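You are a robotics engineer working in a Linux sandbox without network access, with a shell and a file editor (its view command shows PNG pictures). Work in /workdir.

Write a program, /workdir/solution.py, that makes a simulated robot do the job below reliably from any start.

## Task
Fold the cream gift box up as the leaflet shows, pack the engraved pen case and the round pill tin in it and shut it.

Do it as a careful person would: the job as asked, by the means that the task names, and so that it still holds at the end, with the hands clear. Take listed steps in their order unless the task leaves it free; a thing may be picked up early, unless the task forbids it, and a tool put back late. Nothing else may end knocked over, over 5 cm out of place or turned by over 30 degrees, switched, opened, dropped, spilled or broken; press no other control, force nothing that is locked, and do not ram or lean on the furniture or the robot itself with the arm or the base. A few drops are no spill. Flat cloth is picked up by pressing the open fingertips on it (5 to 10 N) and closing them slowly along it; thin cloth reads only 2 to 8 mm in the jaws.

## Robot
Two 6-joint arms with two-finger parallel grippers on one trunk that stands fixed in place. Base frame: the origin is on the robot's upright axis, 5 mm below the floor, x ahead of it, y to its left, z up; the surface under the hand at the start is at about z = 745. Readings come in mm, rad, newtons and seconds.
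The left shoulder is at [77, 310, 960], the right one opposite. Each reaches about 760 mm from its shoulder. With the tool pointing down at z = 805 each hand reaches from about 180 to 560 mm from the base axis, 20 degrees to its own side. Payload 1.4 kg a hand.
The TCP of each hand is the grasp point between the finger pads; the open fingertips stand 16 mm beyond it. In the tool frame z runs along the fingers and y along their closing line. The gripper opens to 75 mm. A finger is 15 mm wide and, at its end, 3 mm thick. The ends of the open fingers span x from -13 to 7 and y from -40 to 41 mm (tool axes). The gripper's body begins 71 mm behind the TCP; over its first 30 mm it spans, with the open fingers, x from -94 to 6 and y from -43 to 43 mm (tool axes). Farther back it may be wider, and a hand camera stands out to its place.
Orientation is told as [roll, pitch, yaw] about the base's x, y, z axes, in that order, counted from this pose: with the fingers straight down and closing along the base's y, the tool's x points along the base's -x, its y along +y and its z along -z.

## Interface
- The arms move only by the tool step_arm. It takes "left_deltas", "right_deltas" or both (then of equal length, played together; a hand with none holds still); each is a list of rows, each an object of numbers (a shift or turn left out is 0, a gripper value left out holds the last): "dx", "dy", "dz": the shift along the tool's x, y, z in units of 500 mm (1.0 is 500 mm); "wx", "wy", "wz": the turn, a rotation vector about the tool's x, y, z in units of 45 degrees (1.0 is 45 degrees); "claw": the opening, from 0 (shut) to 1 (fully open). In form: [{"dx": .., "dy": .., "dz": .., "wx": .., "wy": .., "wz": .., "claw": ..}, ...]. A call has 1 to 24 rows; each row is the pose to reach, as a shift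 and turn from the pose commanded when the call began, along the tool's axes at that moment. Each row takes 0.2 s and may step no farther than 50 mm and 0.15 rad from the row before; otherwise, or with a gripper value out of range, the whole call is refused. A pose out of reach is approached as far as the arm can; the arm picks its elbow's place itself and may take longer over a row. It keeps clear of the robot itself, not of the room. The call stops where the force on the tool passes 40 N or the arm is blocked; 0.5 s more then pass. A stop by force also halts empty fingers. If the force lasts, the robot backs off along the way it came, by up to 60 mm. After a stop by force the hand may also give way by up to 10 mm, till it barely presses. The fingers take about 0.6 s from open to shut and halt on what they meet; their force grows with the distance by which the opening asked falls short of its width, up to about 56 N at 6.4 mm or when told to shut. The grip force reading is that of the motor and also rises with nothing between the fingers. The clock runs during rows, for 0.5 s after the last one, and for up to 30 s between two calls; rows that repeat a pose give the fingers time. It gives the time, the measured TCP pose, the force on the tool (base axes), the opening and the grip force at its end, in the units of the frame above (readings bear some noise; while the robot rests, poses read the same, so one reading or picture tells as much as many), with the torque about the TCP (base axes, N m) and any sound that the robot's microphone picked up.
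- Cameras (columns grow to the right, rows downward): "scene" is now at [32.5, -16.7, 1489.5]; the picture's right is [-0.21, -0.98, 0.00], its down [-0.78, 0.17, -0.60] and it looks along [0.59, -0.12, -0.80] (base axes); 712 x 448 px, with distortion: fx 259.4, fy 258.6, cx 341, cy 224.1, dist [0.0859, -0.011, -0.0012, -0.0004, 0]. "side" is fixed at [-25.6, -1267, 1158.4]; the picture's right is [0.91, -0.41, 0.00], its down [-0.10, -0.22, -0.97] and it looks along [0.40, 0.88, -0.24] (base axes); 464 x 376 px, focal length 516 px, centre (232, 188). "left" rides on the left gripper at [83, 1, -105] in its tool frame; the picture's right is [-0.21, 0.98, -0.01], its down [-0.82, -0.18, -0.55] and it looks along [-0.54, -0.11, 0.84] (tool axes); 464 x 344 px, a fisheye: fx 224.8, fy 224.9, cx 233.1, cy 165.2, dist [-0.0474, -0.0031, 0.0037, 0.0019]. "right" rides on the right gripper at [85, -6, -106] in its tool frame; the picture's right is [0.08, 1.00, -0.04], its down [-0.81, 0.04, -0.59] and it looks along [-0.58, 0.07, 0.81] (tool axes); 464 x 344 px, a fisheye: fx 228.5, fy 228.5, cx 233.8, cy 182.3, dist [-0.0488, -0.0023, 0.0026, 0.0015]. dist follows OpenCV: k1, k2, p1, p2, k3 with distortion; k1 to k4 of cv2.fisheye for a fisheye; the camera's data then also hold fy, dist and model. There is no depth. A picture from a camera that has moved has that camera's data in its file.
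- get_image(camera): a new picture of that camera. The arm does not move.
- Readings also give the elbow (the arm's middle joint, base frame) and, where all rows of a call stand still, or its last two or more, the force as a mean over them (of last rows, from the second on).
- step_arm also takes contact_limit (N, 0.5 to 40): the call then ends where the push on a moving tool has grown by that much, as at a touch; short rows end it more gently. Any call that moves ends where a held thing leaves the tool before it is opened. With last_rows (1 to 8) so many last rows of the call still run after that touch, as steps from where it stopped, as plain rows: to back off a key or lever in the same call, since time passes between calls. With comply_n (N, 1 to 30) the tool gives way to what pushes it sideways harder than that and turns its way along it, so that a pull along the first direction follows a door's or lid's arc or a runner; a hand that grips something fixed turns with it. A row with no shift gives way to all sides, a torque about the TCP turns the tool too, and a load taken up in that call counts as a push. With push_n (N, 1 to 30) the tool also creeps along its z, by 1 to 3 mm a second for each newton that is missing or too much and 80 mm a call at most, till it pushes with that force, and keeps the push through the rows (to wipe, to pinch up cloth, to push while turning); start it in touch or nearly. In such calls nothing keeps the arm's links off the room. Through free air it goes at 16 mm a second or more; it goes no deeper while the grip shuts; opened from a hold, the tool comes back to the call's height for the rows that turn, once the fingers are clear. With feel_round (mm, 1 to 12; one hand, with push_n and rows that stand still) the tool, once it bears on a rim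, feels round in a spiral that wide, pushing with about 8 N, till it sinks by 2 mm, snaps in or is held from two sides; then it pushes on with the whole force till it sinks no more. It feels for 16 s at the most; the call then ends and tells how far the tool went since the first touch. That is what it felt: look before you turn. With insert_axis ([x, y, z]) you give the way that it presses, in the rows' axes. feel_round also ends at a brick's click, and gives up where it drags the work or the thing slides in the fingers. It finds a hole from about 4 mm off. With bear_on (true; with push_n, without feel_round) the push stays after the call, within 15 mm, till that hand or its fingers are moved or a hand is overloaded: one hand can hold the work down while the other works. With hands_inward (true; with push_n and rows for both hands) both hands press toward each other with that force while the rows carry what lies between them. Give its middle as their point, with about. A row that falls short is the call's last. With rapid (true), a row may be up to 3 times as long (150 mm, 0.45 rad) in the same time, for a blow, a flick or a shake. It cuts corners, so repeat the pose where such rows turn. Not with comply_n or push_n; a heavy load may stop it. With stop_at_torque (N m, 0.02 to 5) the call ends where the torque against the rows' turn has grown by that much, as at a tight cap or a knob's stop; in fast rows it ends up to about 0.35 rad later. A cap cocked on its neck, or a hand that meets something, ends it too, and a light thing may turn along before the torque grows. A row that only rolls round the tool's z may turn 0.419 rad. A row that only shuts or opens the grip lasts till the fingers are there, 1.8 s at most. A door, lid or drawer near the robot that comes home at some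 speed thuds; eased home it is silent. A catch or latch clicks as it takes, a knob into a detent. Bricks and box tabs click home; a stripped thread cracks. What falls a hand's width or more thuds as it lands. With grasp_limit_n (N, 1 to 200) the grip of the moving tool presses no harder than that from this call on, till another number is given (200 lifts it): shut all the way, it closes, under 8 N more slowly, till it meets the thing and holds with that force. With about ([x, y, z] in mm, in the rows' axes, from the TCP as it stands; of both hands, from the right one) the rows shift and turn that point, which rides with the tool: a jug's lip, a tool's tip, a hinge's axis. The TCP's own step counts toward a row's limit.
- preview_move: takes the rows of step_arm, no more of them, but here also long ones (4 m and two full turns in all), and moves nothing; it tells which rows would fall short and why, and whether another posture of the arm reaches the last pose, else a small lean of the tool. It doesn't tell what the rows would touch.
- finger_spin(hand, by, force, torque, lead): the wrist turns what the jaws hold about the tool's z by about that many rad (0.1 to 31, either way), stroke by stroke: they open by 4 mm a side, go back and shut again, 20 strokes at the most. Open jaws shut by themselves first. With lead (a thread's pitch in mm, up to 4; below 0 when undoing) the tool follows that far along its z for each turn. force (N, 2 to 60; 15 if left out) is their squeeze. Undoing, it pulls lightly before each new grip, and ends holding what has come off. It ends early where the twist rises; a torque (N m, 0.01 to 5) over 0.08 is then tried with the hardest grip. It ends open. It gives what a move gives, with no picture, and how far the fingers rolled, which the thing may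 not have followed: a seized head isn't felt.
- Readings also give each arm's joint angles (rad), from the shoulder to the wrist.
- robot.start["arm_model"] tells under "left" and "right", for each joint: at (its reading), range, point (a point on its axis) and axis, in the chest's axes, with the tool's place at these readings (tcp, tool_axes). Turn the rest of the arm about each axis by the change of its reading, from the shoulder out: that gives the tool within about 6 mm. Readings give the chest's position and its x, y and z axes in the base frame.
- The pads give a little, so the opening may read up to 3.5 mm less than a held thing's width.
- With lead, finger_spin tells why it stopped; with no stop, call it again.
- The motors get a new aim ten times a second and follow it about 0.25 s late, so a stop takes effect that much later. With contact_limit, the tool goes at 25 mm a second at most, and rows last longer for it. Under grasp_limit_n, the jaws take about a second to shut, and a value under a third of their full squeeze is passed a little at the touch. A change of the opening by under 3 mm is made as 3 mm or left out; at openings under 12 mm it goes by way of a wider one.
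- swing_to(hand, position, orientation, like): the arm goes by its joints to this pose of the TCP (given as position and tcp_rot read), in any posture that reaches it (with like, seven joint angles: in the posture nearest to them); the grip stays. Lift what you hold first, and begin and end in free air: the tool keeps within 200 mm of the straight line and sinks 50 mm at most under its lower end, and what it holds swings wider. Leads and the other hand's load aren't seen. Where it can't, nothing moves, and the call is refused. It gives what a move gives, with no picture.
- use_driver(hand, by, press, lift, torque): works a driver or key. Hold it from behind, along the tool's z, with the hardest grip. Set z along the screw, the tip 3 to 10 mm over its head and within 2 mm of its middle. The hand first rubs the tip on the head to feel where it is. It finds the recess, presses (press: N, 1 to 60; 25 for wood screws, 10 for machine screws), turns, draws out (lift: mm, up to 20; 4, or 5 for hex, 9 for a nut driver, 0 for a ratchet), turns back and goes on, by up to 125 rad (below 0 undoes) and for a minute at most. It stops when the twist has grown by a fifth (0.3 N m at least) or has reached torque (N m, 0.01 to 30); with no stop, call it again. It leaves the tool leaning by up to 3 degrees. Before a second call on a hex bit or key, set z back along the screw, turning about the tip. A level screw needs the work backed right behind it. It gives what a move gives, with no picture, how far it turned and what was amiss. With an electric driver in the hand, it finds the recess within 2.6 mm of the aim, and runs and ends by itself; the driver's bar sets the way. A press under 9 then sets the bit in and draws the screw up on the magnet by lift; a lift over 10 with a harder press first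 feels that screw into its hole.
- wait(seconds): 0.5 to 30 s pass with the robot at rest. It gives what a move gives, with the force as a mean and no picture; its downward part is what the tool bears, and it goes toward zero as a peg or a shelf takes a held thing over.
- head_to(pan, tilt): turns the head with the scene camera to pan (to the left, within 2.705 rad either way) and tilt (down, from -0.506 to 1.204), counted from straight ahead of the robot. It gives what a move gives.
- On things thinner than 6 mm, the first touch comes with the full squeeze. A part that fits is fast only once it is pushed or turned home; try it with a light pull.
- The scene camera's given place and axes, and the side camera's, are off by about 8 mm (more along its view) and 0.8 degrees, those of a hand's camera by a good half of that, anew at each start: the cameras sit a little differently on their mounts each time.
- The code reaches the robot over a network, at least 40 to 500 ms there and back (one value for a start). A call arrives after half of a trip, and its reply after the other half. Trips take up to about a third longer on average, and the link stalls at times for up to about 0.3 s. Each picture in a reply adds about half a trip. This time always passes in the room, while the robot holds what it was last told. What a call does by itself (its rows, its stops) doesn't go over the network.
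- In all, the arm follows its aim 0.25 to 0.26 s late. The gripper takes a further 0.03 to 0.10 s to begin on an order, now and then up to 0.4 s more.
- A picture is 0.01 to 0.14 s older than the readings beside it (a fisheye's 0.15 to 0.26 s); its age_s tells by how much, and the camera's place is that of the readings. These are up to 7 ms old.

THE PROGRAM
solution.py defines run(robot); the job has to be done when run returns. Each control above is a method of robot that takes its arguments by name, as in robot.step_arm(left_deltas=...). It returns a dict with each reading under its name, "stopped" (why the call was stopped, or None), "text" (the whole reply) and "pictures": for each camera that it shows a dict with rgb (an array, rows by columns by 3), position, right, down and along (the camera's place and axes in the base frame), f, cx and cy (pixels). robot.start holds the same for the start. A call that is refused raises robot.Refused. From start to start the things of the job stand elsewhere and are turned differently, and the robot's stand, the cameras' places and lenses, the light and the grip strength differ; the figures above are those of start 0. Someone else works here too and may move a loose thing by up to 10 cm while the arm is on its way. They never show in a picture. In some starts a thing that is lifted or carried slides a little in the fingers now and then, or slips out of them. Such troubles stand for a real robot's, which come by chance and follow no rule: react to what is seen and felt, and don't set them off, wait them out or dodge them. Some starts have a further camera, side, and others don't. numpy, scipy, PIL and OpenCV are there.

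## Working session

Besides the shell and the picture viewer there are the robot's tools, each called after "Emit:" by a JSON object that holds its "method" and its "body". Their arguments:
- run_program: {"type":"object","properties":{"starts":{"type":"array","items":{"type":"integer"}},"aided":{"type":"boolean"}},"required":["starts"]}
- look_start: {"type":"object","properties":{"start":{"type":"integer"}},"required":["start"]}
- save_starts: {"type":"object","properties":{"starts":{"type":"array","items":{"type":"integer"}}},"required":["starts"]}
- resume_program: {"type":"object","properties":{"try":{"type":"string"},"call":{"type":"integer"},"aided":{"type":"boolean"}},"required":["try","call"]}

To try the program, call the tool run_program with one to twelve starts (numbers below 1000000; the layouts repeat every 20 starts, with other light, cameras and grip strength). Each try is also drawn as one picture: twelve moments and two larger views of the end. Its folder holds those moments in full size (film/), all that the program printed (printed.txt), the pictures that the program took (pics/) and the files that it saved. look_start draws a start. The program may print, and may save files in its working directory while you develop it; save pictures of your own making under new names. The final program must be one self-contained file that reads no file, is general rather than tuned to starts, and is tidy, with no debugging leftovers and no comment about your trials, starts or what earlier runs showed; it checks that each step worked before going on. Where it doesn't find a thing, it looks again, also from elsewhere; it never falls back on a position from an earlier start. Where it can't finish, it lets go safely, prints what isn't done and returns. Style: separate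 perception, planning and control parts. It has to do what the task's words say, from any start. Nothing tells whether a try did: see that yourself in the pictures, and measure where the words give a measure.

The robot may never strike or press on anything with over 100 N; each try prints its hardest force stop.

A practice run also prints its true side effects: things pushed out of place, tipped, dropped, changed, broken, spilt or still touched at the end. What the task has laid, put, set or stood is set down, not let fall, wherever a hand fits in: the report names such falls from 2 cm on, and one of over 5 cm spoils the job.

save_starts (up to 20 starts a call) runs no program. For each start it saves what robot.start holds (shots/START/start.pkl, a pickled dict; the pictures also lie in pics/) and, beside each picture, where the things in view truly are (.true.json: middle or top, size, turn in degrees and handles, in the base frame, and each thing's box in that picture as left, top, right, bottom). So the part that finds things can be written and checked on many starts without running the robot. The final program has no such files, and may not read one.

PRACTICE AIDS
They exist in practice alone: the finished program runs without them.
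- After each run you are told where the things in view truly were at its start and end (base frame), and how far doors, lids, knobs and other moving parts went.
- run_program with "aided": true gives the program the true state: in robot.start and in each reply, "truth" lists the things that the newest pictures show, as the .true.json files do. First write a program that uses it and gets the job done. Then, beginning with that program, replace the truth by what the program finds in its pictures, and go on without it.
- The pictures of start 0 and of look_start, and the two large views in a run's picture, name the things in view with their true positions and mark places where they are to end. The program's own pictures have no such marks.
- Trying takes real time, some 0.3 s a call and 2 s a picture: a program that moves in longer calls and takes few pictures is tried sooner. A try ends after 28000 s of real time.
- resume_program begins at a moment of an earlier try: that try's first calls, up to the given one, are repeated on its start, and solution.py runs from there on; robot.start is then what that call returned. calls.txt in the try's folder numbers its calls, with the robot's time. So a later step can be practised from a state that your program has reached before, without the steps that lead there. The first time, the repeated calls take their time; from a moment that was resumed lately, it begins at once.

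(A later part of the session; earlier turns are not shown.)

Emit:
{"method": "run_program", "body": {"starts": [22,23,25,29,32,34,39,37,27,20], "aided": true}}

```text
start 22: the program ran to its end; ended at 1541 s after 688 calls; force stops 1, the hardest at 40 N; side effects: none; picture: runs/074_start22/film.png
truly, at the start (base frame, mm): cream gift box middle [381.0, 112.0, 740.0], turned -168.0 degrees; engraved pen case middle [459.0, -290.0, 749.0], turned 173.0 degrees; cream gift box inside top [381.0, 110.0, 742.0], turned -168.0 degrees; round pill tin middle [393.0, 386.0, 748.0], turned 4.0 degrees; cream gift box right lid wing middle [313.0, -114.0, 740.0], turned to 0.0 degrees (shut 90.0, open 0.0); cream gift box right back ear middle [283.0, -15.0, 740.0], turned to 0.0 degrees (shut 90.0, open 0.0); cream gift box lid middle [422.0, -89.0, 740.0], turned to 0.0 degrees (shut 90.0, open 0.0); cream gift box back wall middle [402.0, 9.0, 740.0], turned to -0.0 degrees (shut 90.0, open 0.0); cream gift box lid flap middle [441.0, -182.0, 740.0], turned to 0.0 degrees (shut 90.0, open 0.0); cream gift box right side middle [262.0, 88.0, 740.0], turned to 0.0 degrees (shut 90.0, open 0.0); cream gift box left lid wing middle [532.0, -70.0, 740.0], turned to 0.0 degrees (shut 90.0, open 0.0); cream gift box left back ear middle [521.0, 34.0, 740.0], turned to 0.0 degrees (shut 90.0, open 0.0); cream gift box inner wall middle [349.0, 267.0, 740.0], turned to 0.0 degrees (shut 90.0, open 0.0); cream gift box left side middle [500.0, 136.0, 740.0], turned to 0.0 degrees (shut 90.0, open 0.0); cream gift box right front ear middle [240.0, 193.0, 740.0], turned to -0.0 degrees (shut 90.0, open 0.0); cream gift box wall top middle [354.0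, 241.0, 740.0], turned to -0.0 degrees (shut 90.0, open 0.0)
truly, at the end (base frame, mm): cream gift box middle [374.0, 105.0, 740.0], turned -176.0 degrees; engraved pen case middle [375.0, 66.0, 752.0], turned -176.0 degrees; cream gift box inside top [374.0, 104.0, 742.0], turned -176.0 degrees; round pill tin middle [371.0, 132.0, 751.0], turned 9.0 degrees; cream gift box wall top middle [368.0, 184.0, 787.0], turned to 80.2 degrees (shut 90.0, open 0.0); cream gift box front wall middle [368.0, 187.0, 764.0], turned to 89.5 degrees (shut 90.0, open 0.0); cream gift box left front ear middle [437.0, 189.0, 764.0], turned to 89.6 degrees (shut 90.0, open 0.0); cream gift box inner wall middle [369.0, 180.0, 765.0], turned to 98.9 degrees (shut 90.0, open 0.0); cream gift box lid flap middle [369.0, 175.0, 761.0], turned to 84.7 degrees (shut 90.0, open 0.0); cream gift box right front ear middle [300.0, 178.0, 764.0], turned to 89.6 degrees (shut 90.0, open 0.0)
truly, parts that move: cream gift box right lid wing turns from 90 (shut) to 0 (open) degrees: 0 at the start, 0 to 172 on the way, 96.8 at the end; cream gift box right back ear turns from 90 (shut) to 0 (open) degrees: 0 at the start, -16.7 to 156.7 on the way, 89.8 at the end; cream gift box lid turns from 90 (shut) to 0 (open) degrees: 0 at the start, -2.5 to 94.9 on the way, 94.9 at the end; cream gift box back wall turns from 90 (shut) to 0 (open) degrees: -0 at the start, -0.4 to 90.5 on the way, 87.5 at the end; cream gift box lid flap turns from 90 (shut) to 0 (open) degrees: 0 at the start, 0 to 106.7 on the way, 84.7 at the end; cream gift box right side turns from 90 (shut) to 0 (open) degrees: 0 at the start, 0 to 142 on the way, 89.6 at the end; cream gift box left lid wing turns from 90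 (shut) to 0 (open) degrees: 0 at the start, 0 to 172 on the way, 97.1 at the end; cream gift box left back ear turns from 90 (shut) to 0 (open) degrees: 0 at the start, -9.1 to 156.6 on the way, 89.8 at the end

start 23: the program ran to its end; ended at 1574 s after 674 calls; force stops 0; side effects: none; picture: runs/074_start23/film.png
truly, at the start (base frame, mm): cream gift box middle [450.0, -80.0, 746.0], turned -157.0 degrees; engraved pen case middle [426.0, -457.0, 754.0], turned 108.0 degrees; cream gift box inside top [451.0, -81.0, 747.0], turned -157.0 degrees; round pill tin middle [548.0, 293.0, 755.0], turned 129.0 degrees; cream gift box right back ear middle [385.0, -239.0, 746.0], turned to 0.0 degrees (shut 90.0, open 0.0); cream gift box right side middle [338.0, -126.0, 746.0], turned to 0.0 degrees (shut 90.0, open 0.0); cream gift box back wall middle [498.0, -194.0, 746.0], turned to -0.0 degrees (shut 90.0, open 0.0); cream gift box right lid wing middle [442.0, -349.0, 746.0], turned to 0.0 degrees (shut 90.0, open 0.0); cream gift box right front ear middle [291.0, -15.0, 746.0], turned to -0.0 degrees (shut 90.0, open 0.0); cream gift box lid middle [543.0, -303.0, 746.0], turned to 0.0 degrees (shut 90.0, open 0.0); cream gift box front wall middle [402.0, 34.0, 746.0], turned to -0.0 degrees (shut 90.0, open 0.0); cream gift box wall top middle [390.0, 63.0, 746.0], turned to -0.0 degrees (shut 90.0, open 0.0); cream gift box left back ear middle [609.0, -145.0, 746.0], turned to 0.0 degrees (shut 90.0, open 0.0); cream gift box left side middle [562.0, -33.0, 746.0], turned to 0.0 degrees (shut 90.0, open 0.0); cream gift box inner wall middle [378.0, 91.0, 746.0], turned to -0.0 degrees (shut 90.0, open 0.0); cream gift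 box left lid wing middle [647.0, -263.0, 746.0], turned to 0.0 degrees (shut 90.0, open 0.0)
truly, at the end (base frame, mm): cream gift box middle [391.0, 60.0, 746.0], turned 173.0 degrees; engraved pen case middle [381.0, 17.0, 757.0], turned 173.0 degrees; cream gift box inside top [391.0, 58.0, 747.0], turned 173.0 degrees; round pill tin middle [392.0, 90.0, 758.0], turned 122.0 degrees; cream gift box wall top middle [402.0, 151.0, 802.0], turned to 80.9 degrees (shut 90.0, open 0.0); cream gift box front wall middle [402.0, 155.0, 774.0], turned to 89.6 degrees (shut 90.0, open 0.0); cream gift box right front ear middle [337.0, 159.0, 774.0], turned to 89.6 degrees (shut 90.0, open 0.0); cream gift box inner wall middle [401.0, 148.0, 775.0], turned to 98.3 degrees (shut 90.0, open 0.0); cream gift box lid flap middle [401.0, 143.0, 771.0], turned to 85.7 degrees (shut 90.0, open 0.0); cream gift box left front ear middle [467.0, 144.0, 774.0], turned to 89.6 degrees (shut 90.0, open 0.0)
truly, parts that move: cream gift box right back ear turns from 90 (shut) to 0 (open) degrees: 0 at the start, -27.9 to 156.9 on the way, 89.8 at the end; cream gift box right side turns from 90 (shut) to 0 (open) degrees: 0 at the start, 0 to 146.6 on the way, 89.6 at the end; cream gift box back wall turns from 90 (shut) to 0 (open) degrees: -0 at the start, -0.7 to 90.4 on the way, 87.9 at the end; cream gift box right lid wing turns from 90 (shut) to 0 (open) degrees: 0 at the start, 0 to 168.3 on the way, 95.6 at the end; cream gift box right front ear turns from 90 (shut) to 0 (open) degrees: -0 at the start, -27.9 to 156.7 on the way, 89.6 at the end; cream gift box lid turns from 90 (shut) to 0 (open) degrees: 0 at the start, -1.7 to 94.2 on the way, 94.2 at the end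; cream gift box front wall turns from 90 (shut) to 0 (open) degrees: -0 at the start, -0.7 to 90.6 on the way, 89.6 at the end; cream gift box wall top turns from 90 (shut) to 0 (open) degrees: -0 at the start, -0.4 to 97.7 on the way, 80.9 at the end

start 25: the program ran to its end; ended at 1661 s after 728 calls; force stops 0; side effects: none; picture: runs/074_start25/film.png
truly, at the start (base frame, mm): cream gift box middle [483.0, 115.0, 744.0], turned -178.0 degrees; engraved pen case middle [570.0, -352.0, 753.0], turned -76.0 degrees; cream gift box inside top [483.0, 113.0, 746.0], turned -178.0 degrees; round pill tin middle [433.0, 456.0, 753.0], turned 110.0 degrees; cream gift box right front ear middle [358.0, 225.0, 744.0], turned to -0.0 degrees (shut 90.0, open 0.0); cream gift box right side middle [361.0, 112.0, 744.0], turned to 0.0 degrees (shut 90.0, open 0.0); cream gift box front wall middle [480.0, 229.0, 744.0], turned to -0.0 degrees (shut 90.0, open 0.0); cream gift box wall top middle [479.0, 258.0, 744.0], turned to -0.0 degrees (shut 90.0, open 0.0); cream gift box inner wall middle [478.0, 287.0, 744.0], turned to -0.0 degrees (shut 90.0, open 0.0); cream gift box right back ear middle [364.0, -2.0, 744.0], turned to 0.0 degrees (shut 90.0, open 0.0); cream gift box back wall middle [486.0, 1.0, 744.0], turned to -0.0 degrees (shut 90.0, open 0.0); cream gift box left front ear middle [602.0, 232.0, 744.0], turned to -0.0 degrees (shut 90.0, open 0.0); cream gift box left side middle [605.0, 118.0, 744.0], turned to 0.0 degrees (shut 90.0, open 0.0); cream gift box lid flap middle [492.0, -212.0, 744.0], turned to 0.0 degrees (shut 90.0, open 0.0); cream gift box right lid wing middle [377.0, -114.0, 744.0], turned to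 0.0 degrees (shut 90.0, open 0.0); cream gift box left back ear middle [608.0, 5.0, 744.0], turned to 0.0 degrees (shut 90.0, open 0.0)
truly, at the end (base frame, mm): cream gift box middle [392.0, 112.0, 744.0], turned 180.0 degrees; engraved pen case middle [403.0, 58.0, 756.0], turned -1.0 degrees; cream gift box inside top [392.0, 110.0, 746.0], turned 180.0 degrees; round pill tin middle [388.0, 142.0, 756.0], turned 110.0 degrees; cream gift box wall top middle [392.0, 197.0, 796.0], turned to 81.3 degrees (shut 90.0, open 0.0); cream gift box front wall middle [392.0, 200.0, 770.0], turned to 89.5 degrees (shut 90.0, open 0.0); cream gift box inner wall middle [392.0, 193.0, 771.0], turned to 97.9 degrees (shut 90.0, open 0.0); cream gift box right front ear middle [325.0, 197.0, 770.0], turned to 89.6 degrees (shut 90.0, open 0.0); cream gift box left front ear middle [458.0, 196.0, 769.0], turned to 89.6 degrees (shut 90.0, open 0.0); cream gift box lid flap middle [392.0, 188.0, 768.0], turned to 85.2 degrees (shut 90.0, open 0.0)
truly, parts that move: cream gift box right front ear turns from 90 (shut) to 0 (open) degrees: -0 at the start, -23.2 to 156.3 on the way, 89.6 at the end; cream gift box right side turns from 90 (shut) to 0 (open) degrees: 0 at the start, 0 to 144.5 on the way, 89.6 at the end; cream gift box front wall turns from 90 (shut) to 0 (open) degrees: -0 at the start, -0.7 to 90.8 on the way, 89.5 at the end; cream gift box wall top turns from 90 (shut) to 0 (open) degrees: -0 at the start, -1.3 to 109.1 on the way, 81.3 at the end; cream gift box inner wall turns from 90 (shut) to 0 (open) degrees: -0 at the start, -0 to 110.6 on the way, 97.9 at the end; cream gift box right back ear turns from 90 (shut) to 0 (open) degrees: 0 at the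 start, -23.2 to 157.5 on the way, 89.8 at the end; cream gift box back wall turns from 90 (shut) to 0 (open) degrees: -0 at the start, -0.7 to 90.5 on the way, 87.8 at the end; cream gift box left front ear turns from 90 (shut) to 0 (open) degrees: -0 at the start, -6.4 to 157.2 on the way, 89.6 at the end

start 29: the program ran to its end; ended at 2099 s after 838 calls; force stops 1, the hardest at 40 N; side effects: none; picture: runs/074_start29/film.png
truly, at the start (base frame, mm): cream gift box middle [342.0, 102.0, 733.0], turned 169.0 degrees; engraved pen case middle [246.0, -369.0, 741.0], turned 124.0 degrees; cream gift box inside top [341.0, 100.0, 734.0], turned 169.0 degrees; round pill tin middle [495.0, 483.0, 741.0], turned 54.0 degrees; cream gift box front wall middle [363.0, 213.0, 733.0], turned to -0.0 degrees (shut 90.0, open 0.0); cream gift box wall top middle [368.0, 242.0, 733.0], turned to -0.0 degrees (shut 90.0, open 0.0); cream gift box inner wall middle [374.0, 271.0, 733.0], turned to -0.0 degrees (shut 90.0, open 0.0); cream gift box right front ear middle [248.0, 232.0, 733.0], turned to -0.0 degrees (shut 90.0, open 0.0); cream gift box right side middle [228.0, 124.0, 733.0], turned to 0.0 degrees (shut 90.0, open 0.0); cream gift box left front ear middle [476.0, 189.0, 733.0], turned to -0.0 degrees (shut 90.0, open 0.0); cream gift box left side middle [455.0, 81.0, 733.0], turned to 0.0 degrees (shut 90.0, open 0.0); cream gift box back wall middle [321.0, -9.0, 733.0], turned to -0.0 degrees (shut 90.0, open 0.0); cream gift box right back ear middle [207.0, 13.0, 733.0], turned to 0.0 degrees (shut 90.0, open 0.0); cream gift box lid flap middle [282.0, -216.0, 733.0], turned to 0.0 degrees (shut 90.0, open 0.0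); cream gift box left back ear middle [434.0, -30.0, 733.0], turned to 0.0 degrees (shut 90.0, open 0.0); cream gift box left lid wing middle [404.0, -137.0, 733.0], turned to 0.0 degrees (shut 90.0, open 0.0)
truly, at the end (base frame, mm): cream gift box middle [367.0, 74.0, 733.0], turned -179.0 degrees; engraved pen case middle [365.0, 36.0, 744.0], turned -180.0 degrees; cream gift box inside top [367.0, 72.0, 734.0], turned -179.0 degrees; round pill tin middle [366.0, 104.0, 744.0], turned 24.0 degrees; cream gift box wall top middle [365.0, 157.0, 786.0], turned to 80.4 degrees (shut 90.0, open 0.0)
truly, parts that move: cream gift box front wall turns from 90 (shut) to 0 (open) degrees: -0 at the start, -0.2 to 90.7 on the way, 89.6 at the end; cream gift box wall top turns from 90 (shut) to 0 (open) degrees: -0 at the start, -1.1 to 97.8 on the way, 80.4 at the end; cream gift box inner wall turns from 90 (shut) to 0 (open) degrees: -0 at the start, -0 to 108.4 on the way, 98.7 at the end; cream gift box right front ear turns from 90 (shut) to 0 (open) degrees: -0 at the start, -17 to 157 on the way, 89.6 at the end; cream gift box right side turns from 90 (shut) to 0 (open) degrees: 0 at the start, 0 to 143.9 on the way, 89.6 at the end; cream gift box left front ear turns from 90 (shut) to 0 (open) degrees: -0 at the start, -11.6 to 156.9 on the way, 89.6 at the end; cream gift box left side turns from 90 (shut) to 0 (open) degrees: 0 at the start, 0 to 140.1 on the way, 91.4 at the end; cream gift box back wall turns from 90 (shut) to 0 (open) degrees: -0 at the start, -1.4 to 90.5 on the way, 88.5 at the end

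start 32: the program ran to its end; ended at 1645 s after 713 calls; force stops 0; side effects: none; picture: runs/074_start32/film.png
truly, at the start (base frame, mm): cream gift box middle [352.0, 49.0, 737.0], turned 152.0 degrees; engraved pen case middle [470.0, -336.0, 745.0], turned 19.0 degrees; cream gift box inside top [351.0, 47.0, 738.0], turned 152.0 degrees; round pill tin middle [461.0, 439.0, 745.0], turned 37.0 degrees; cream gift box back wall middle [297.0, -52.0, 737.0], turned to -0.0 degrees (shut 90.0, open 0.0); cream gift box lid middle [245.0, -148.0, 737.0], turned to 0.0 degrees (shut 90.0, open 0.0); cream gift box left back ear middle [399.0, -106.0, 737.0], turned to 0.0 degrees (shut 90.0, open 0.0); cream gift box left lid wing middle [337.0, -201.0, 737.0], turned to 0.0 degrees (shut 90.0, open 0.0); cream gift box right front ear middle [305.0, 205.0, 737.0], turned to -0.0 degrees (shut 90.0, open 0.0); cream gift box right side middle [250.0, 104.0, 737.0], turned to 0.0 degrees (shut 90.0, open 0.0); cream gift box right back ear middle [196.0, 3.0, 737.0], turned to 0.0 degrees (shut 90.0, open 0.0); cream gift box right lid wing middle [151.0, -101.0, 737.0], turned to 0.0 degrees (shut 90.0, open 0.0); cream gift box left side middle [453.0, -6.0, 737.0], turned to 0.0 degrees (shut 90.0, open 0.0); cream gift box front wall middle [406.0, 150.0, 737.0], turned to -0.0 degrees (shut 90.0, open 0.0); cream gift box wall top middle [419.0, 173.0, 737.0], turned to -0.0 degrees (shut 90.0, open 0.0); cream gift box lid flap middle [196.0, -241.0, 737.0], turned to 0.0 degrees (shut 90.0, open 0.0)
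truly, at the end (base frame, mm): cream gift box middle [365.0, 57.0, 737.0], turned -179.0 degrees; engraved pen case middle [362.0, 14.0, 748.0], turned 2.0 degrees; cream gift box inside top [365.0, 55.0, 738.0], turned -179.0 degrees; round pill tin middle [360.0, 88.0, 748.0], turned 37.0 degrees; cream gift box wall top middle [363.0, 145.0, 784.0], turned to 80.9 degrees (shut 90.0, open 0.0)
truly, parts that move: cream gift box back wall turns from 90 (shut) to 0 (open) degrees: -0 at the start, -0.7 to 90.5 on the way, 87.5 at the end; cream gift box lid turns from 90 (shut) to 0 (open) degrees: 0 at the start, -2.2 to 94.7 on the way, 94.7 at the end; cream gift box left back ear turns from 90 (shut) to 0 (open) degrees: 0 at the start, -19.5 to 155.9 on the way, 89.7 at the end; cream gift box left lid wing turns from 90 (shut) to 0 (open) degrees: 0 at the start, 0 to 172 on the way, 96.2 at the end; cream gift box right front ear turns from 90 (shut) to 0 (open) degrees: -0 at the start, -18.7 to 156.7 on the way, 89.6 at the end; cream gift box right side turns from 90 (shut) to 0 (open) degrees: 0 at the start, 0 to 143.4 on the way, 89.6 at the end; cream gift box right back ear turns from 90 (shut) to 0 (open) degrees: 0 at the start, -20.5 to 157.3 on the way, 89.7 at the end; cream gift box right lid wing turns from 90 (shut) to 0 (open) degrees: 0 at the start, 0 to 171.8 on the way, 95.4 at the end

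start 34: the program ran to its end; ended at 1911 s after 818 calls; force stops 1, the hardest at 40 N; side effects: none; picture: runs/074_start34/film.png
truly, at the start (base frame, mm): cream gift box middle [332.0, -74.0, 740.0], turned 173.0 degrees; engraved pen case middle [255.0, -479.0, 749.0], turned 144.0 degrees; cream gift box inside top [332.0, -76.0, 742.0], turned 173.0 degrees; round pill tin middle [364.0, 266.0, 749.0], turned -85.0 degrees; cream gift box right front ear middle [222.0, 64.0, 740.0], turned to -0.0 degrees (shut 90.0, open 0.0); cream gift box front wall middle [347.0, 44.0, 740.0], turned to -0.0 degrees (shut 90.0, open 0.0); cream gift box wall top middle [351.0, 71.0, 740.0], turned to -0.0 degrees (shut 90.0, open 0.0); cream gift box inner wall middle [354.0, 97.0, 740.0], turned to 0.0 degrees (shut 90.0, open 0.0); cream gift box lid middle [302.0, -305.0, 740.0], turned to 0.0 degrees (shut 90.0, open 0.0); cream gift box back wall middle [317.0, -192.0, 740.0], turned to -0.0 degrees (shut 90.0, open 0.0); cream gift box right side middle [206.0, -58.0, 740.0], turned to 0.0 degrees (shut 90.0, open 0.0); cream gift box right lid wing middle [186.0, -293.0, 740.0], turned to 0.0 degrees (shut 90.0, open 0.0); cream gift box right back ear middle [191.0, -175.0, 740.0], turned to 0.0 degrees (shut 90.0, open 0.0); cream gift box left lid wing middle [418.0, -323.0, 740.0], turned to 0.0 degrees (shut 90.0, open 0.0); cream gift box lid flap middle [288.0, -413.0, 740.0], turned to 0.0 degrees (shut 90.0, open 0.0); cream gift box left back ear middle [443.0, -208.0, 740.0], turned to 0.0 degrees (shut 90.0, open 0.0)
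truly, at the end (base frame, mm): cream gift box middle [394.0, 49.0, 740.0], turned -177.0 degrees; engraved pen case middle [393.0, 5.0, 752.0], turned -177.0 degrees; cream gift box inside top [394.0, 47.0, 742.0], turned -177.0 degrees; round pill tin middle [391.0, 80.0, 752.0], turned -82.0 degrees; cream gift box wall top middle [389.0, 140.0, 789.0], turned to 81.4 degrees (shut 90.0, open 0.0); cream gift box leaflet middle [633.0, -218.0, 872.0], turned -95.0 degrees; cream gift box front wall middle [389.0, 144.0, 764.0], turned to 89.5 degrees (shut 90.0, open 0.0)
truly, parts that move: cream gift box right front ear turns from 90 (shut) to 0 (open) degrees: -0 at the start, -19 to 157.2 on the way, 89.6 at the end; cream gift box front wall turns from 90 (shut) to 0 (open) degrees: -0 at the start, -0.4 to 91.1 on the way, 89.5 at the end; cream gift box wall top turns from 90 (shut) to 0 (open) degrees: -0 at the start, -0.8 to 101.9 on the way, 81.4 at the end; cream gift box inner wall turns from 90 (shut) to 0 (open) degrees: 0 at the start, 0 to 109.4 on the way, 97.7 at the end; cream gift box lid turns from 90 (shut) to 0 (open) degrees: 0 at the start, -2.3 to 94.6 on the way, 94.6 at the end; cream gift box back wall turns from 90 (shut) to 0 (open) degrees: -0 at the start, -0.7 to 90.5 on the way, 87.5 at the end; cream gift box right side turns from 90 (shut) to 0 (open) degrees: 0 at the start, 0 to 142.8 on the way, 89.6 at the end; cream gift box right lid wing turns from 90 (shut) to 0 (open) degrees: 0 at the start, 0 to 169.5 on the way, 96 at the end

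start 39: the program ran to its end; ended at 2002 s after 769 calls; force stops 0; side effects: none; picture: runs/074_start39/film.png
truly, at the start (base frame, mm): cream gift box middle [307.0, -66.0, 751.0], turned 171.0 degrees; engraved pen case middle [408.0, -514.0, 760.0], turned -177.0 degrees; cream gift box inside top [307.0, -67.0, 753.0], turned 171.0 degrees; round pill tin middle [299.0, 316.0, 759.0], turned 135.0 degrees; cream gift box wall top middle [328.0, 72.0, 751.0], turned to -0.0 degrees (shut 90.0, open 0.0); cream gift box front wall middle [323.0, 43.0, 751.0], turned to -0.0 degrees (shut 90.0, open 0.0); cream gift box right front ear middle [201.0, 61.0, 751.0], turned to -0.0 degrees (shut 90.0, open 0.0); cream gift box inner wall middle [332.0, 101.0, 751.0], turned to -0.0 degrees (shut 90.0, open 0.0); cream gift box lid middle [275.0, -277.0, 751.0], turned to 0.0 degrees (shut 90.0, open 0.0); cream gift box back wall middle [290.0, -174.0, 751.0], turned to -0.0 degrees (shut 90.0, open 0.0); cream gift box left lid wing middle [386.0, -298.0, 751.0], turned to 0.0 degrees (shut 90.0, open 0.0); cream gift box left back ear middle [413.0, -192.0, 751.0], turned to 0.0 degrees (shut 90.0, open 0.0); cream gift box right side middle [184.0, -47.0, 751.0], turned to 0.0 degrees (shut 90.0, open 0.0); cream gift box lid flap middle [260.0, -376.0, 751.0], turned to 0.0 degrees (shut 90.0, open 0.0); cream gift box right lid wing middle [162.0, -264.0, 751.0], turned to 0.0 degrees (shut 90.0, open 0.0); cream gift box right back ear middle [168.0, -155.0, 751.0], turned to 0.0 degrees (shut 90.0, open 0.0)
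truly, at the end (base frame, mm): cream gift box middle [378.0, 60.0, 751.0], turned 174.0 degrees; engraved pen case middle [370.0, 22.0, 763.0], turned 174.0 degrees; cream gift box inside top [377.0, 59.0, 753.0], turned 174.0 degrees; cream gift box leaflet middle [600.0, -234.0, 882.0], turned -92.0 degrees; cream gift box wall top middle [386.0, 140.0, 804.0], turned to 80.0 degrees (shut 90.0, open 0.0); cream gift box front wall middle [387.0, 144.0, 777.0], turned to 89.6 degrees (shut 90.0, open 0.0); cream gift box inner wall middle [386.0, 137.0, 779.0], turned to 99.1 degrees (shut 90.0, open 0.0); cream gift box lid flap middle [385.0, 132.0, 775.0], turned to 85.1 degrees (shut 90.0, open 0.0); cream gift box left front ear middle [453.0, 133.0, 776.0], turned to 89.6 degrees (shut 90.0, open 0.0)
truly, parts that move: cream gift box wall top turns from 90 (shut) to 0 (open) degrees: -0 at the start, -0.1 to 97.1 on the way, 80 at the end; cream gift box front wall turns from 90 (shut) to 0 (open) degrees: -0 at the start, -0.5 to 91.4 on the way, 89.6 at the end; cream gift box right front ear turns from 90 (shut) to 0 (open) degrees: -0 at the start, -12.9 to 156.7 on the way, 89.6 at the end; cream gift box inner wall turns from 90 (shut) to 0 (open) degrees: -0 at the start, -0 to 108.8 on the way, 99.1 at the end; cream gift box lid turns from 90 (shut) to 0 (open) degrees: 0 at the start, -2.4 to 94.7 on the way, 94.6 at the end; cream gift box back wall turns from 90 (shut) to 0 (open) degrees: -0 at the start, -0.7 to 90.5 on the way, 87.8 at the end; cream gift box left lid wing turns from 90 (shut) to 0 (open) degrees: 0 at the start, 0 to 171.6 on the way, 97.6 at the end; cream gift box left back ear turns from 90 (shut) to 0 (open) degrees: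 0 at the start, -8.2 to 156 on the way, 89.5 at the end

start 37: the program ran to its end; ended at 1617 s after 701 calls; force stops 0; side effects: none; picture: runs/074_start37/film.png
truly, at the start (base frame, mm): cream gift box middle [424.0, 104.0, 737.0], turned 24.0 degrees; engraved pen case middle [435.0, -277.0, 746.0], turned -1.0 degrees; cream gift box inside top [423.0, 106.0, 739.0], turned 24.0 degrees; round pill tin middle [569.0, 345.0, 746.0], turned -81.0 degrees; cream gift box left front ear middle [351.0, -51.0, 737.0], turned to -0.0 degrees (shut 90.0, open 0.0); cream gift box left side middle [305.0, 51.0, 737.0], turned to 0.0 degrees (shut 90.0, open 0.0); cream gift box lid flap middle [294.0, 394.0, 737.0], turned to 0.0 degrees (shut 90.0, open 0.0); cream gift box left back ear middle [261.0, 152.0, 737.0], turned to 0.0 degrees (shut 90.0, open 0.0); cream gift box front wall middle [469.0, 3.0, 737.0], turned to -0.0 degrees (shut 90.0, open 0.0); cream gift box wall top middle [481.0, -24.0, 737.0], turned to -0.0 degrees (shut 90.0, open 0.0); cream gift box inner wall middle [493.0, -51.0, 737.0], turned to -0.0 degrees (shut 90.0, open 0.0); cream gift box lid middle [336.0, 302.0, 737.0], turned to -0.0 degrees (shut 90.0, open 0.0); cream gift box left lid wing middle [225.0, 256.0, 737.0], turned to 0.0 degrees (shut 90.0, open 0.0); cream gift box right lid wing middle [443.0, 354.0, 737.0], turned to 0.0 degrees (shut 90.0, open 0.0); cream gift box back wall middle [379.0, 205.0, 737.0], turned to -0.0 degrees (shut 90.0, open 0.0); cream gift box right front ear middle [588.0, 55.0, 737.0], turned to -0.0 degrees (shut 90.0, open 0.0)
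truly, at the end (base frame, mm): cream gift box middle [402.0, -2.0, 737.0], turned 20.0 degrees; engraved pen case middle [385.0, 31.0, 749.0], turned 18.0 degrees; cream gift box inside top [402.0, 0.0, 739.0], turned 20.0 degrees; round pill tin middle [409.0, -23.0, 749.0], turned -91.0 degrees
truly, parts that move: cream gift box left front ear turns from 90 (shut) to 0 (open) degrees: -0 at the start, -23.1 to 156.3 on the way, 89.6 at the end; cream gift box left side turns from 90 (shut) to 0 (open) degrees: 0 at the start, 0 to 144.5 on the way, 89.7 at the end; cream gift box lid flap turns from 90 (shut) to 0 (open) degrees: 0 at the start, 0 to 111.5 on the way, 85.2 at the end; cream gift box left back ear turns from 90 (shut) to 0 (open) degrees: 0 at the start, -23 to 156.3 on the way, 89.8 at the end; cream gift box front wall turns from 90 (shut) to 0 (open) degrees: -0 at the start, -1.3 to 90.7 on the way, 89.5 at the end; cream gift box wall top turns from 90 (shut) to 0 (open) degrees: -0 at the start, -1 to 105.6 on the way, 81.3 at the end; cream gift box inner wall turns from 90 (shut) to 0 (open) degrees: -0 at the start, -0 to 109.7 on the way, 97.9 at the end; cream gift box lid turns from 90 (shut) to 0 (open) degrees: -0 at the start, -2.1 to 94.6 on the way, 94.6 at the end

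start 27: the program ran to its end; ended at 1737 s after 794 calls; force stops 0; side effects: none; picture: runs/074_start27/film.png
truly, at the start (base frame, mm): cream gift box middle [360.0, 168.0, 750.0], turned 171.0 degrees; engraved pen case middle [490.0, -247.0, 759.0], turned 24.0 degrees; cream gift box inside top [360.0, 166.0, 752.0], turned 171.0 degrees; round pill tin middle [209.0, 352.0, 759.0], turned 171.0 degrees; cream gift box right front ear middle [262.0, 291.0, 750.0], turned to -0.0 degrees (shut 90.0, open 0.0); cream gift box right side middle [245.0, 186.0, 750.0], turned to 0.0 degrees (shut 90.0, open 0.0); cream gift box front wall middle [378.0, 275.0, 750.0], turned to -0.0 degrees (shut 90.0, open 0.0); cream gift box wall top middle [383.0, 305.0, 750.0], turned to -0.0 degrees (shut 90.0, open 0.0); cream gift box inner wall middle [387.0, 334.0, 750.0], turned to -0.0 degrees (shut 90.0, open 0.0); cream gift box right back ear middle [228.0, 80.0, 750.0], turned to 0.0 degrees (shut 90.0, open 0.0); cream gift box left front ear middle [493.0, 253.0, 750.0], turned to -0.0 degrees (shut 90.0, open 0.0); cream gift box lid flap middle [310.0, -139.0, 750.0], turned to 0.0 degrees (shut 90.0, open 0.0); cream gift box back wall middle [343.0, 60.0, 750.0], turned to -0.0 degrees (shut 90.0, open 0.0); cream gift box left side middle [476.0, 149.0, 750.0], turned to 0.0 degrees (shut 90.0, open 0.0); cream gift box left back ear middle [458.0, 43.0, 750.0], turned to 0.0 degrees (shut 90.0, open 0.0); cream gift box right lid wing middle [220.0, -28.0, 750.0], turned to 0.0 degrees (shut 90.0, open 0.0)
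truly, at the end (base frame, mm): cream gift box middle [359.0, 83.0, 751.0], turned -178.0 degrees; engraved pen case middle [539.0, -323.0, 759.0], turned 24.0 degrees; cream gift box inside top [359.0, 82.0, 752.0], turned -178.0 degrees; round pill tin middle [298.0, 489.0, 759.0], turned 124.0 degrees; cream gift box wall top middle [355.0, 198.0, 797.0], turned to 42.3 degrees (shut 90.0, open 0.0); cream gift box inner wall middle [356.0, 172.0, 807.0], turned to 70.0 degrees (shut 90.0, open 0.0); cream gift box front wall middle [356.0, 182.0, 772.0], turned to 52.0 degrees (shut 90.0, open 0.0); cream gift box left front ear middle [421.0, 165.0, 780.0], turned to 87.5 degrees (shut 90.0, open 0.0); cream gift box lid flap middle [369.0, -228.0, 751.0], turned to 0.0 degrees (shut 90.0, open 0.0); cream gift box right front ear middle [292.0, 160.0, 780.0], turned to 87.6 degrees (shut 90.0, open 0.0)
truly, parts that move: cream gift box right front ear turns from 90 (shut) to 0 (open) degrees: -0 at the start, -16.9 to 156.4 on the way, 87.6 at the end; cream gift box right side turns from 90 (shut) to 0 (open) degrees: 0 at the start, 0 to 142.4 on the way, 84.5 at the end; cream gift box front wall turns from 90 (shut) to 0 (open) degrees: -0 at the start, -0.8 to 90.9 on the way, 52 at the end; cream gift box wall top turns from 90 (shut) to 0 (open) degrees: -0 at the start, -1.1 to 74.5 on the way, 42.3 at the end; cream gift box inner wall turns from 90 (shut) to 0 (open) degrees: -0 at the start, -0 to 117.7 on the way, 70 at the end; cream gift box right back ear turns from 90 (shut) to 0 (open) degrees: 0 at the start, -16.9 to 157.3 on the way, 89.3 at the end; cream gift box left front ear turns from 90 (shut) to 0 (open) degrees: -0 at the start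, -17.1 to 157.1 on the way, 87.5 at the end; cream gift box lid flap turns from 90 (shut) to 0 (open) degrees: 0 at the start, 0 to 0 on the way, 0 at the end

start 20: the program ran to its end; ended at 1606 s after 718 calls; force stops 0; side effects: none; picture: runs/074_start20/film.png
truly, at the start (base frame, mm): cream gift box middle [425.0, 37.0, 747.0], turned 162.0 degrees; engraved pen case middle [437.0, -503.0, 755.0], turned -163.0 degrees; cream gift box inside top [424.0, 35.0, 748.0], turned 162.0 degrees; round pill tin middle [598.0, 295.0, 755.0], turned -169.0 degrees; cream gift box lid flap middle [317.0, -300.0, 747.0], turned to 0.0 degrees (shut 90.0, open 0.0); cream gift box right front ear middle [339.0, 193.0, 747.0], turned to -0.0 degrees (shut 90.0, open 0.0); cream gift box lid middle [351.0, -193.0, 747.0], turned to 0.0 degrees (shut 90.0, open 0.0); cream gift box inner wall middle [481.0, 212.0, 747.0], turned to -0.0 degrees (shut 90.0, open 0.0); cream gift box right lid wing middle [236.0, -159.0, 747.0], turned to 0.0 degrees (shut 90.0, open 0.0); cream gift box left lid wing middle [464.0, -232.0, 747.0], turned to 0.0 degrees (shut 90.0, open 0.0); cream gift box wall top middle [472.0, 183.0, 747.0], turned to -0.0 degrees (shut 90.0, open 0.0); cream gift box front wall middle [463.0, 154.0, 747.0], turned to -0.0 degrees (shut 90.0, open 0.0); cream gift box right side middle [301.0, 76.0, 747.0], turned to 0.0 degrees (shut 90.0, open 0.0)
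truly, at the end (base frame, mm): cream gift box middle [411.0, 53.0, 747.0], turned -176.0 degrees; engraved pen case middle [409.0, 9.0, 758.0], turned -176.0 degrees; cream gift box inside top [411.0, 52.0, 748.0], turned -176.0 degrees; round pill tin middle [409.0, 83.0, 758.0], turned 166.0 degrees; cream gift box wall top middle [404.0, 145.0, 803.0], turned to 81.4 degrees (shut 90.0, open 0.0); cream gift box front wall middle [404.0, 149.0, 775.0], turned to 89.6 degrees (shut 90.0, open 0.0); cream gift box inner wall middle [405.0, 142.0, 776.0], turned to 97.7 degrees (shut 90.0, open 0.0); cream gift box left front ear middle [476.0, 150.0, 775.0], turned to 89.6 degrees (shut 90.0, open 0.0); cream gift box lid flap middle [405.0, 137.0, 772.0], turned to 85.6 degrees (shut 90.0, open 0.0); cream gift box right front ear middle [333.0, 140.0, 775.0], turned to 89.6 degrees (shut 90.0, open 0.0)
truly, parts that move: cream gift box lid flap turns from 90 (shut) to 0 (open) degrees: 0 at the start, 0 to 109.5 on the way, 85.6 at the end; cream gift box right front ear turns from 90 (shut) to 0 (open) degrees: -0 at the start, -27.5 to 156.7 on the way, 89.6 at the end; cream gift box lid turns from 90 (shut) to 0 (open) degrees: 0 at the start, -2 to 94.2 on the way, 94.2 at the end; cream gift box inner wall turns from 90 (shut) to 0 (open) degrees: -0 at the start, -0 to 110.3 on the way, 97.7 at the end; cream gift box right lid wing turns from 90 (shut) to 0 (open) degrees: 0 at the start, 0 to 168.9 on the way, 95.3 at the end; cream gift box left lid wing turns from 90 (shut) to 0 (open) degrees: 0 at the start, 0 to 171.7 on the way, 97.2 at the end; cream gift box wall top turns from 90 (shut) to 0 (open) degrees: -0 at the start, -0.8 to 99.2 on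 the way, 81.4 at the end; cream gift box front wall turns from 90 (shut) to 0 (open) degrees: -0 at the start, -0.7 to 90.6 on the way, 89.6 at the end
```

```bash
cd /workdir/dev; bash odd 10
```

```text
== 074_start20
cal [205 191 55] [416 41 746] -17 75899596766855596354557465799 #105 see case [-0 -0] see tin [1 3] 
rais:s- l24/25 -> s-=86^146 fe-=-12^0~0 be-=-12^0~0 #156
lift:s+ l25 -> s+=5^22 #189
lift:s+ l25 -> s+=13^35 #209
lift:inner l17 -> inner=8^25 #351
lift:inner l17 -> inner=15^36 #368
fold:flap r25/23 -> flap=53^96~99 #643
The box is folded, packed and shut t=1606 cpu=71 moves 5 lifts 8
== 074_start22
STOP#25(out of reach) STOP#26(out of reach) STOP#27(out of reach) cal [196 163 46] [377 110 739] 12 9979988777575687988775979897 #113 see case [4 0] see tin [-4 4] 
raise_back r17/19 STOP#500(4 (right): the force on t) -> back=0 #513
raise_back r17/15 -> back=23^76 #540
The box is folded, packed and shut t=1541 cpu=66 moves 3 lifts 6
== 074_start23
cal [187 191 55] [450 -82 740 ] 22 95998895894888997676969777896 #106 see case [4 -3] see tin [2 -2] 
rais:s- r25/25 -> s-=86^147 fe-=-12^0~0 be-=-12^0~0 #161
[lift:s+>358,76,7] <pen case>410,-565> see case/r [4 -5] see case [6 -2] -> #174
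The box is folded, packed and shut t=1573 cpu=69 moves 2 lifts 6
== 074_start25
cal [191 176 51] [494 115 740] 1 95887769888998899688969899997 #104 see case [8 -2] see tin [-2 -3] 
lift:inner l18 -> inner=10^28 #330
lift:inner l18 -> inner=16^37~12 #347
The box is folded, packed and shut t=1661 cpu=76 moves 5 lifts 7
== 074_start27
cal [180 164 54 ] [366 171 745] -9 98667899988876678779979887899 #105 see case [1 -1] see tin [-1 2] 
[rais:s+>drag311,117,15] <pill tin>305,495> see tin/l [1 -0] see tin [-2 4] -> #139
[turn:be+>335,77,-3] <pen case>550,-320> see case/r [5 -1] see case [4 -0] -> #299
turn:be+ r25/25 -> be+=89^156~109 #330
lift:inner l18 -> inner=10^28 #379
lift:inner l18 -> inner=16^38 #396
curl_inner l12/13 -> front=52^91 top=42^74~45 inner=65^110 #486
curl_inner l12/12 -> front=52^90 top=42^66~47 inner=68^116 #529
curl_inner l12/13 -> front=52^90 top=42^66~46 inner=69^115 #572
curl_inner l12/13 -> front=52^90 top=42^69~49 inner=70^117~66 #615
curl_inner l12/13 -> front=52^90 top=42^66 inner=70^117 #660
curl_inner l18/12 -> front=52^90~48 top=42^68~63 inner=70^118~53 #702
curl_inner l18/12 -> front=52^90~48 top=42^66~63 inner=70^116~55 #746
curl_inner l18/12 -> front=52^90 top=42^66~49 inner=70^117~66 #790
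Stopped because the front wall doesn't lock t=1737 cpu=84 moves 4 lifts 4
== 074_start29
cal [179 173 52] [344 91 729] -12 79675889986777877899564888868 #106 see case [-2 1] see tin [3 2] 
lift:s- l20 STOP#176(8 (left): the force on th) -> s-=0 #185
lift:s- l21 -> s-=14^37 #203
lift:inner l19 -> inner=8^25 #353
lift:inner l19 -> inner=16^37 #370
lift:w+ r18 -> w+=0 #471
lift:w+ r18 -> w+=0 #494
lift:w+ r17 -> w+=0 #517
lift:w+ r17 -> w+=0 #540
lift:w+ r14 -> w+=12^29 #560
raise_back r18/14 STOP#623(out of reach) STOP#624(out of reach) -> back=20^73 #635
shut r25/25 see case [10 2] <pen case>375,-425> see case/r [12 0] see case [1 -2] -> #764
The box is folded, packed and shut t=2098 cpu=77 moves 5 lifts 12
== 074_start32
cal [184 182 46] [356 47 735] -28 74647799539966467564979757589 #105 see case [4 -0] see tin [-1 3] 
rais:s- l10/14 -> s-=84^143~81 fe-=-7~0 be-=-8~0 poserr[2.6 -0.9] #205
lift:inner l15 -> inner=10^29 #312
lift:inner l16 -> inner=17^38 #330
curl_inner l18/19 -> front=90 top=70^98~80 inner=108~98 s+=88 s-=88 #415
press_tabs l25 -> #429
curl_inner l21/20 -> top=78 inner=100^110 #469
press_tabs l25 (heard: click, click #474) -> #479
The box is folded, packed and shut t=1645 cpu=76 moves 1 lifts 7
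== 074_start34
cal [207 190 48 ] [340 -73 734] -7 68956778999678967554986869968 #104 see case [5 -5] see tin [-2 4] 
[rais:s+>drag328,-32,-12] -> at 334,-40,-10 #138
lift:inner l15 -> inner=7^23 #355
lift:inner l16 -> inner=14^34 #373
lift:w- r15 -> w-=0^12 #538
lift:w- r16 -> w-=17^38 #560
raise_back r25/25 STOP#589(4 (right): the force on t) -> back=0 #602
raise_back r25/25 -> back=22^76 #629
The box is folded, packed and shut t=1911 cpu=80 moves 9 lifts 8
== 074_start37
STOP#28(out of reach) cal [207 168 53] [423 104 740] 204 7565686577944365549876966676 #115 see case [0 -7] see tin [6 -1] 
fold:w- l25/12 -> base=-26 w-=98^172 poserr[1.7 -9.5] #587
level l25 -> base=0 #596
fold:flap l25/23 -> base=-28 flap=55^100 poserr[1.8 -10.7] #618
level l25 -> base=0 back=30 be+=89 #627
see case [-3 -1] see tin [1 -0] shut l11/25 -> back=88~96 lid=95~78 flap=85^112~92 #690
The box is folded, packed and shut t=1617 cpu=70 moves 5 lifts 6
== 074_start39
STOP#97(out of reach) STOP#99(out of reach) STOP#101(out of reach) STOP#103(out of reach) cal [195 167 52] [307 -66 747 ] -9 6553677787586996758994886438 #112 see case [-2 -0] see tin [1 4] 
[turn:be->441,176,-23] -> s-=81 poserr[2.3 -1.4] #310
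turn:be- l24/25 -> s-=85~81 be-=90^156 poserr[2.3 -1 ] #332
raise_front l25/12 -> front=44^87 poserr[2.6 -1.3] #372
curl_inner l22/16 (heard: click, click #438) -> front=90 top=80^97 inner=99^109~96 s+=89 s-=89 poserr[2.7 -1.2] #446
[lift:w->458,270,-24] -> poserr[2.7 -0.9] #487
lift:w- r6 -> w-=16^36 poserr[3.6 -1 ] #510
lift:flap l25 -> flap=16^36 poserr[3.7 -0.7] #528
[raise_back>309,29,7] <pill tin>270,355> see tin/l [3 2] see tin [2 2] -> poserr[3.7 -0.6] #541
[fold:w+>442,198,-32] -> poserr[2.9 -0.5] #589
fold:w+ r13/19 -> back=25 w+=99^172 s-=89 poserr[2.9 -0.5] #615
fold:w- l6/13 -> w-=88^149 poserr[3.2 -0.3] #645
fold:flap r25/21 -> flap=58^104~50 poserr[3.1 -0.5] #669
The box is folded, packed and shut t=2001 cpu=76 moves 9 lifts 6
```

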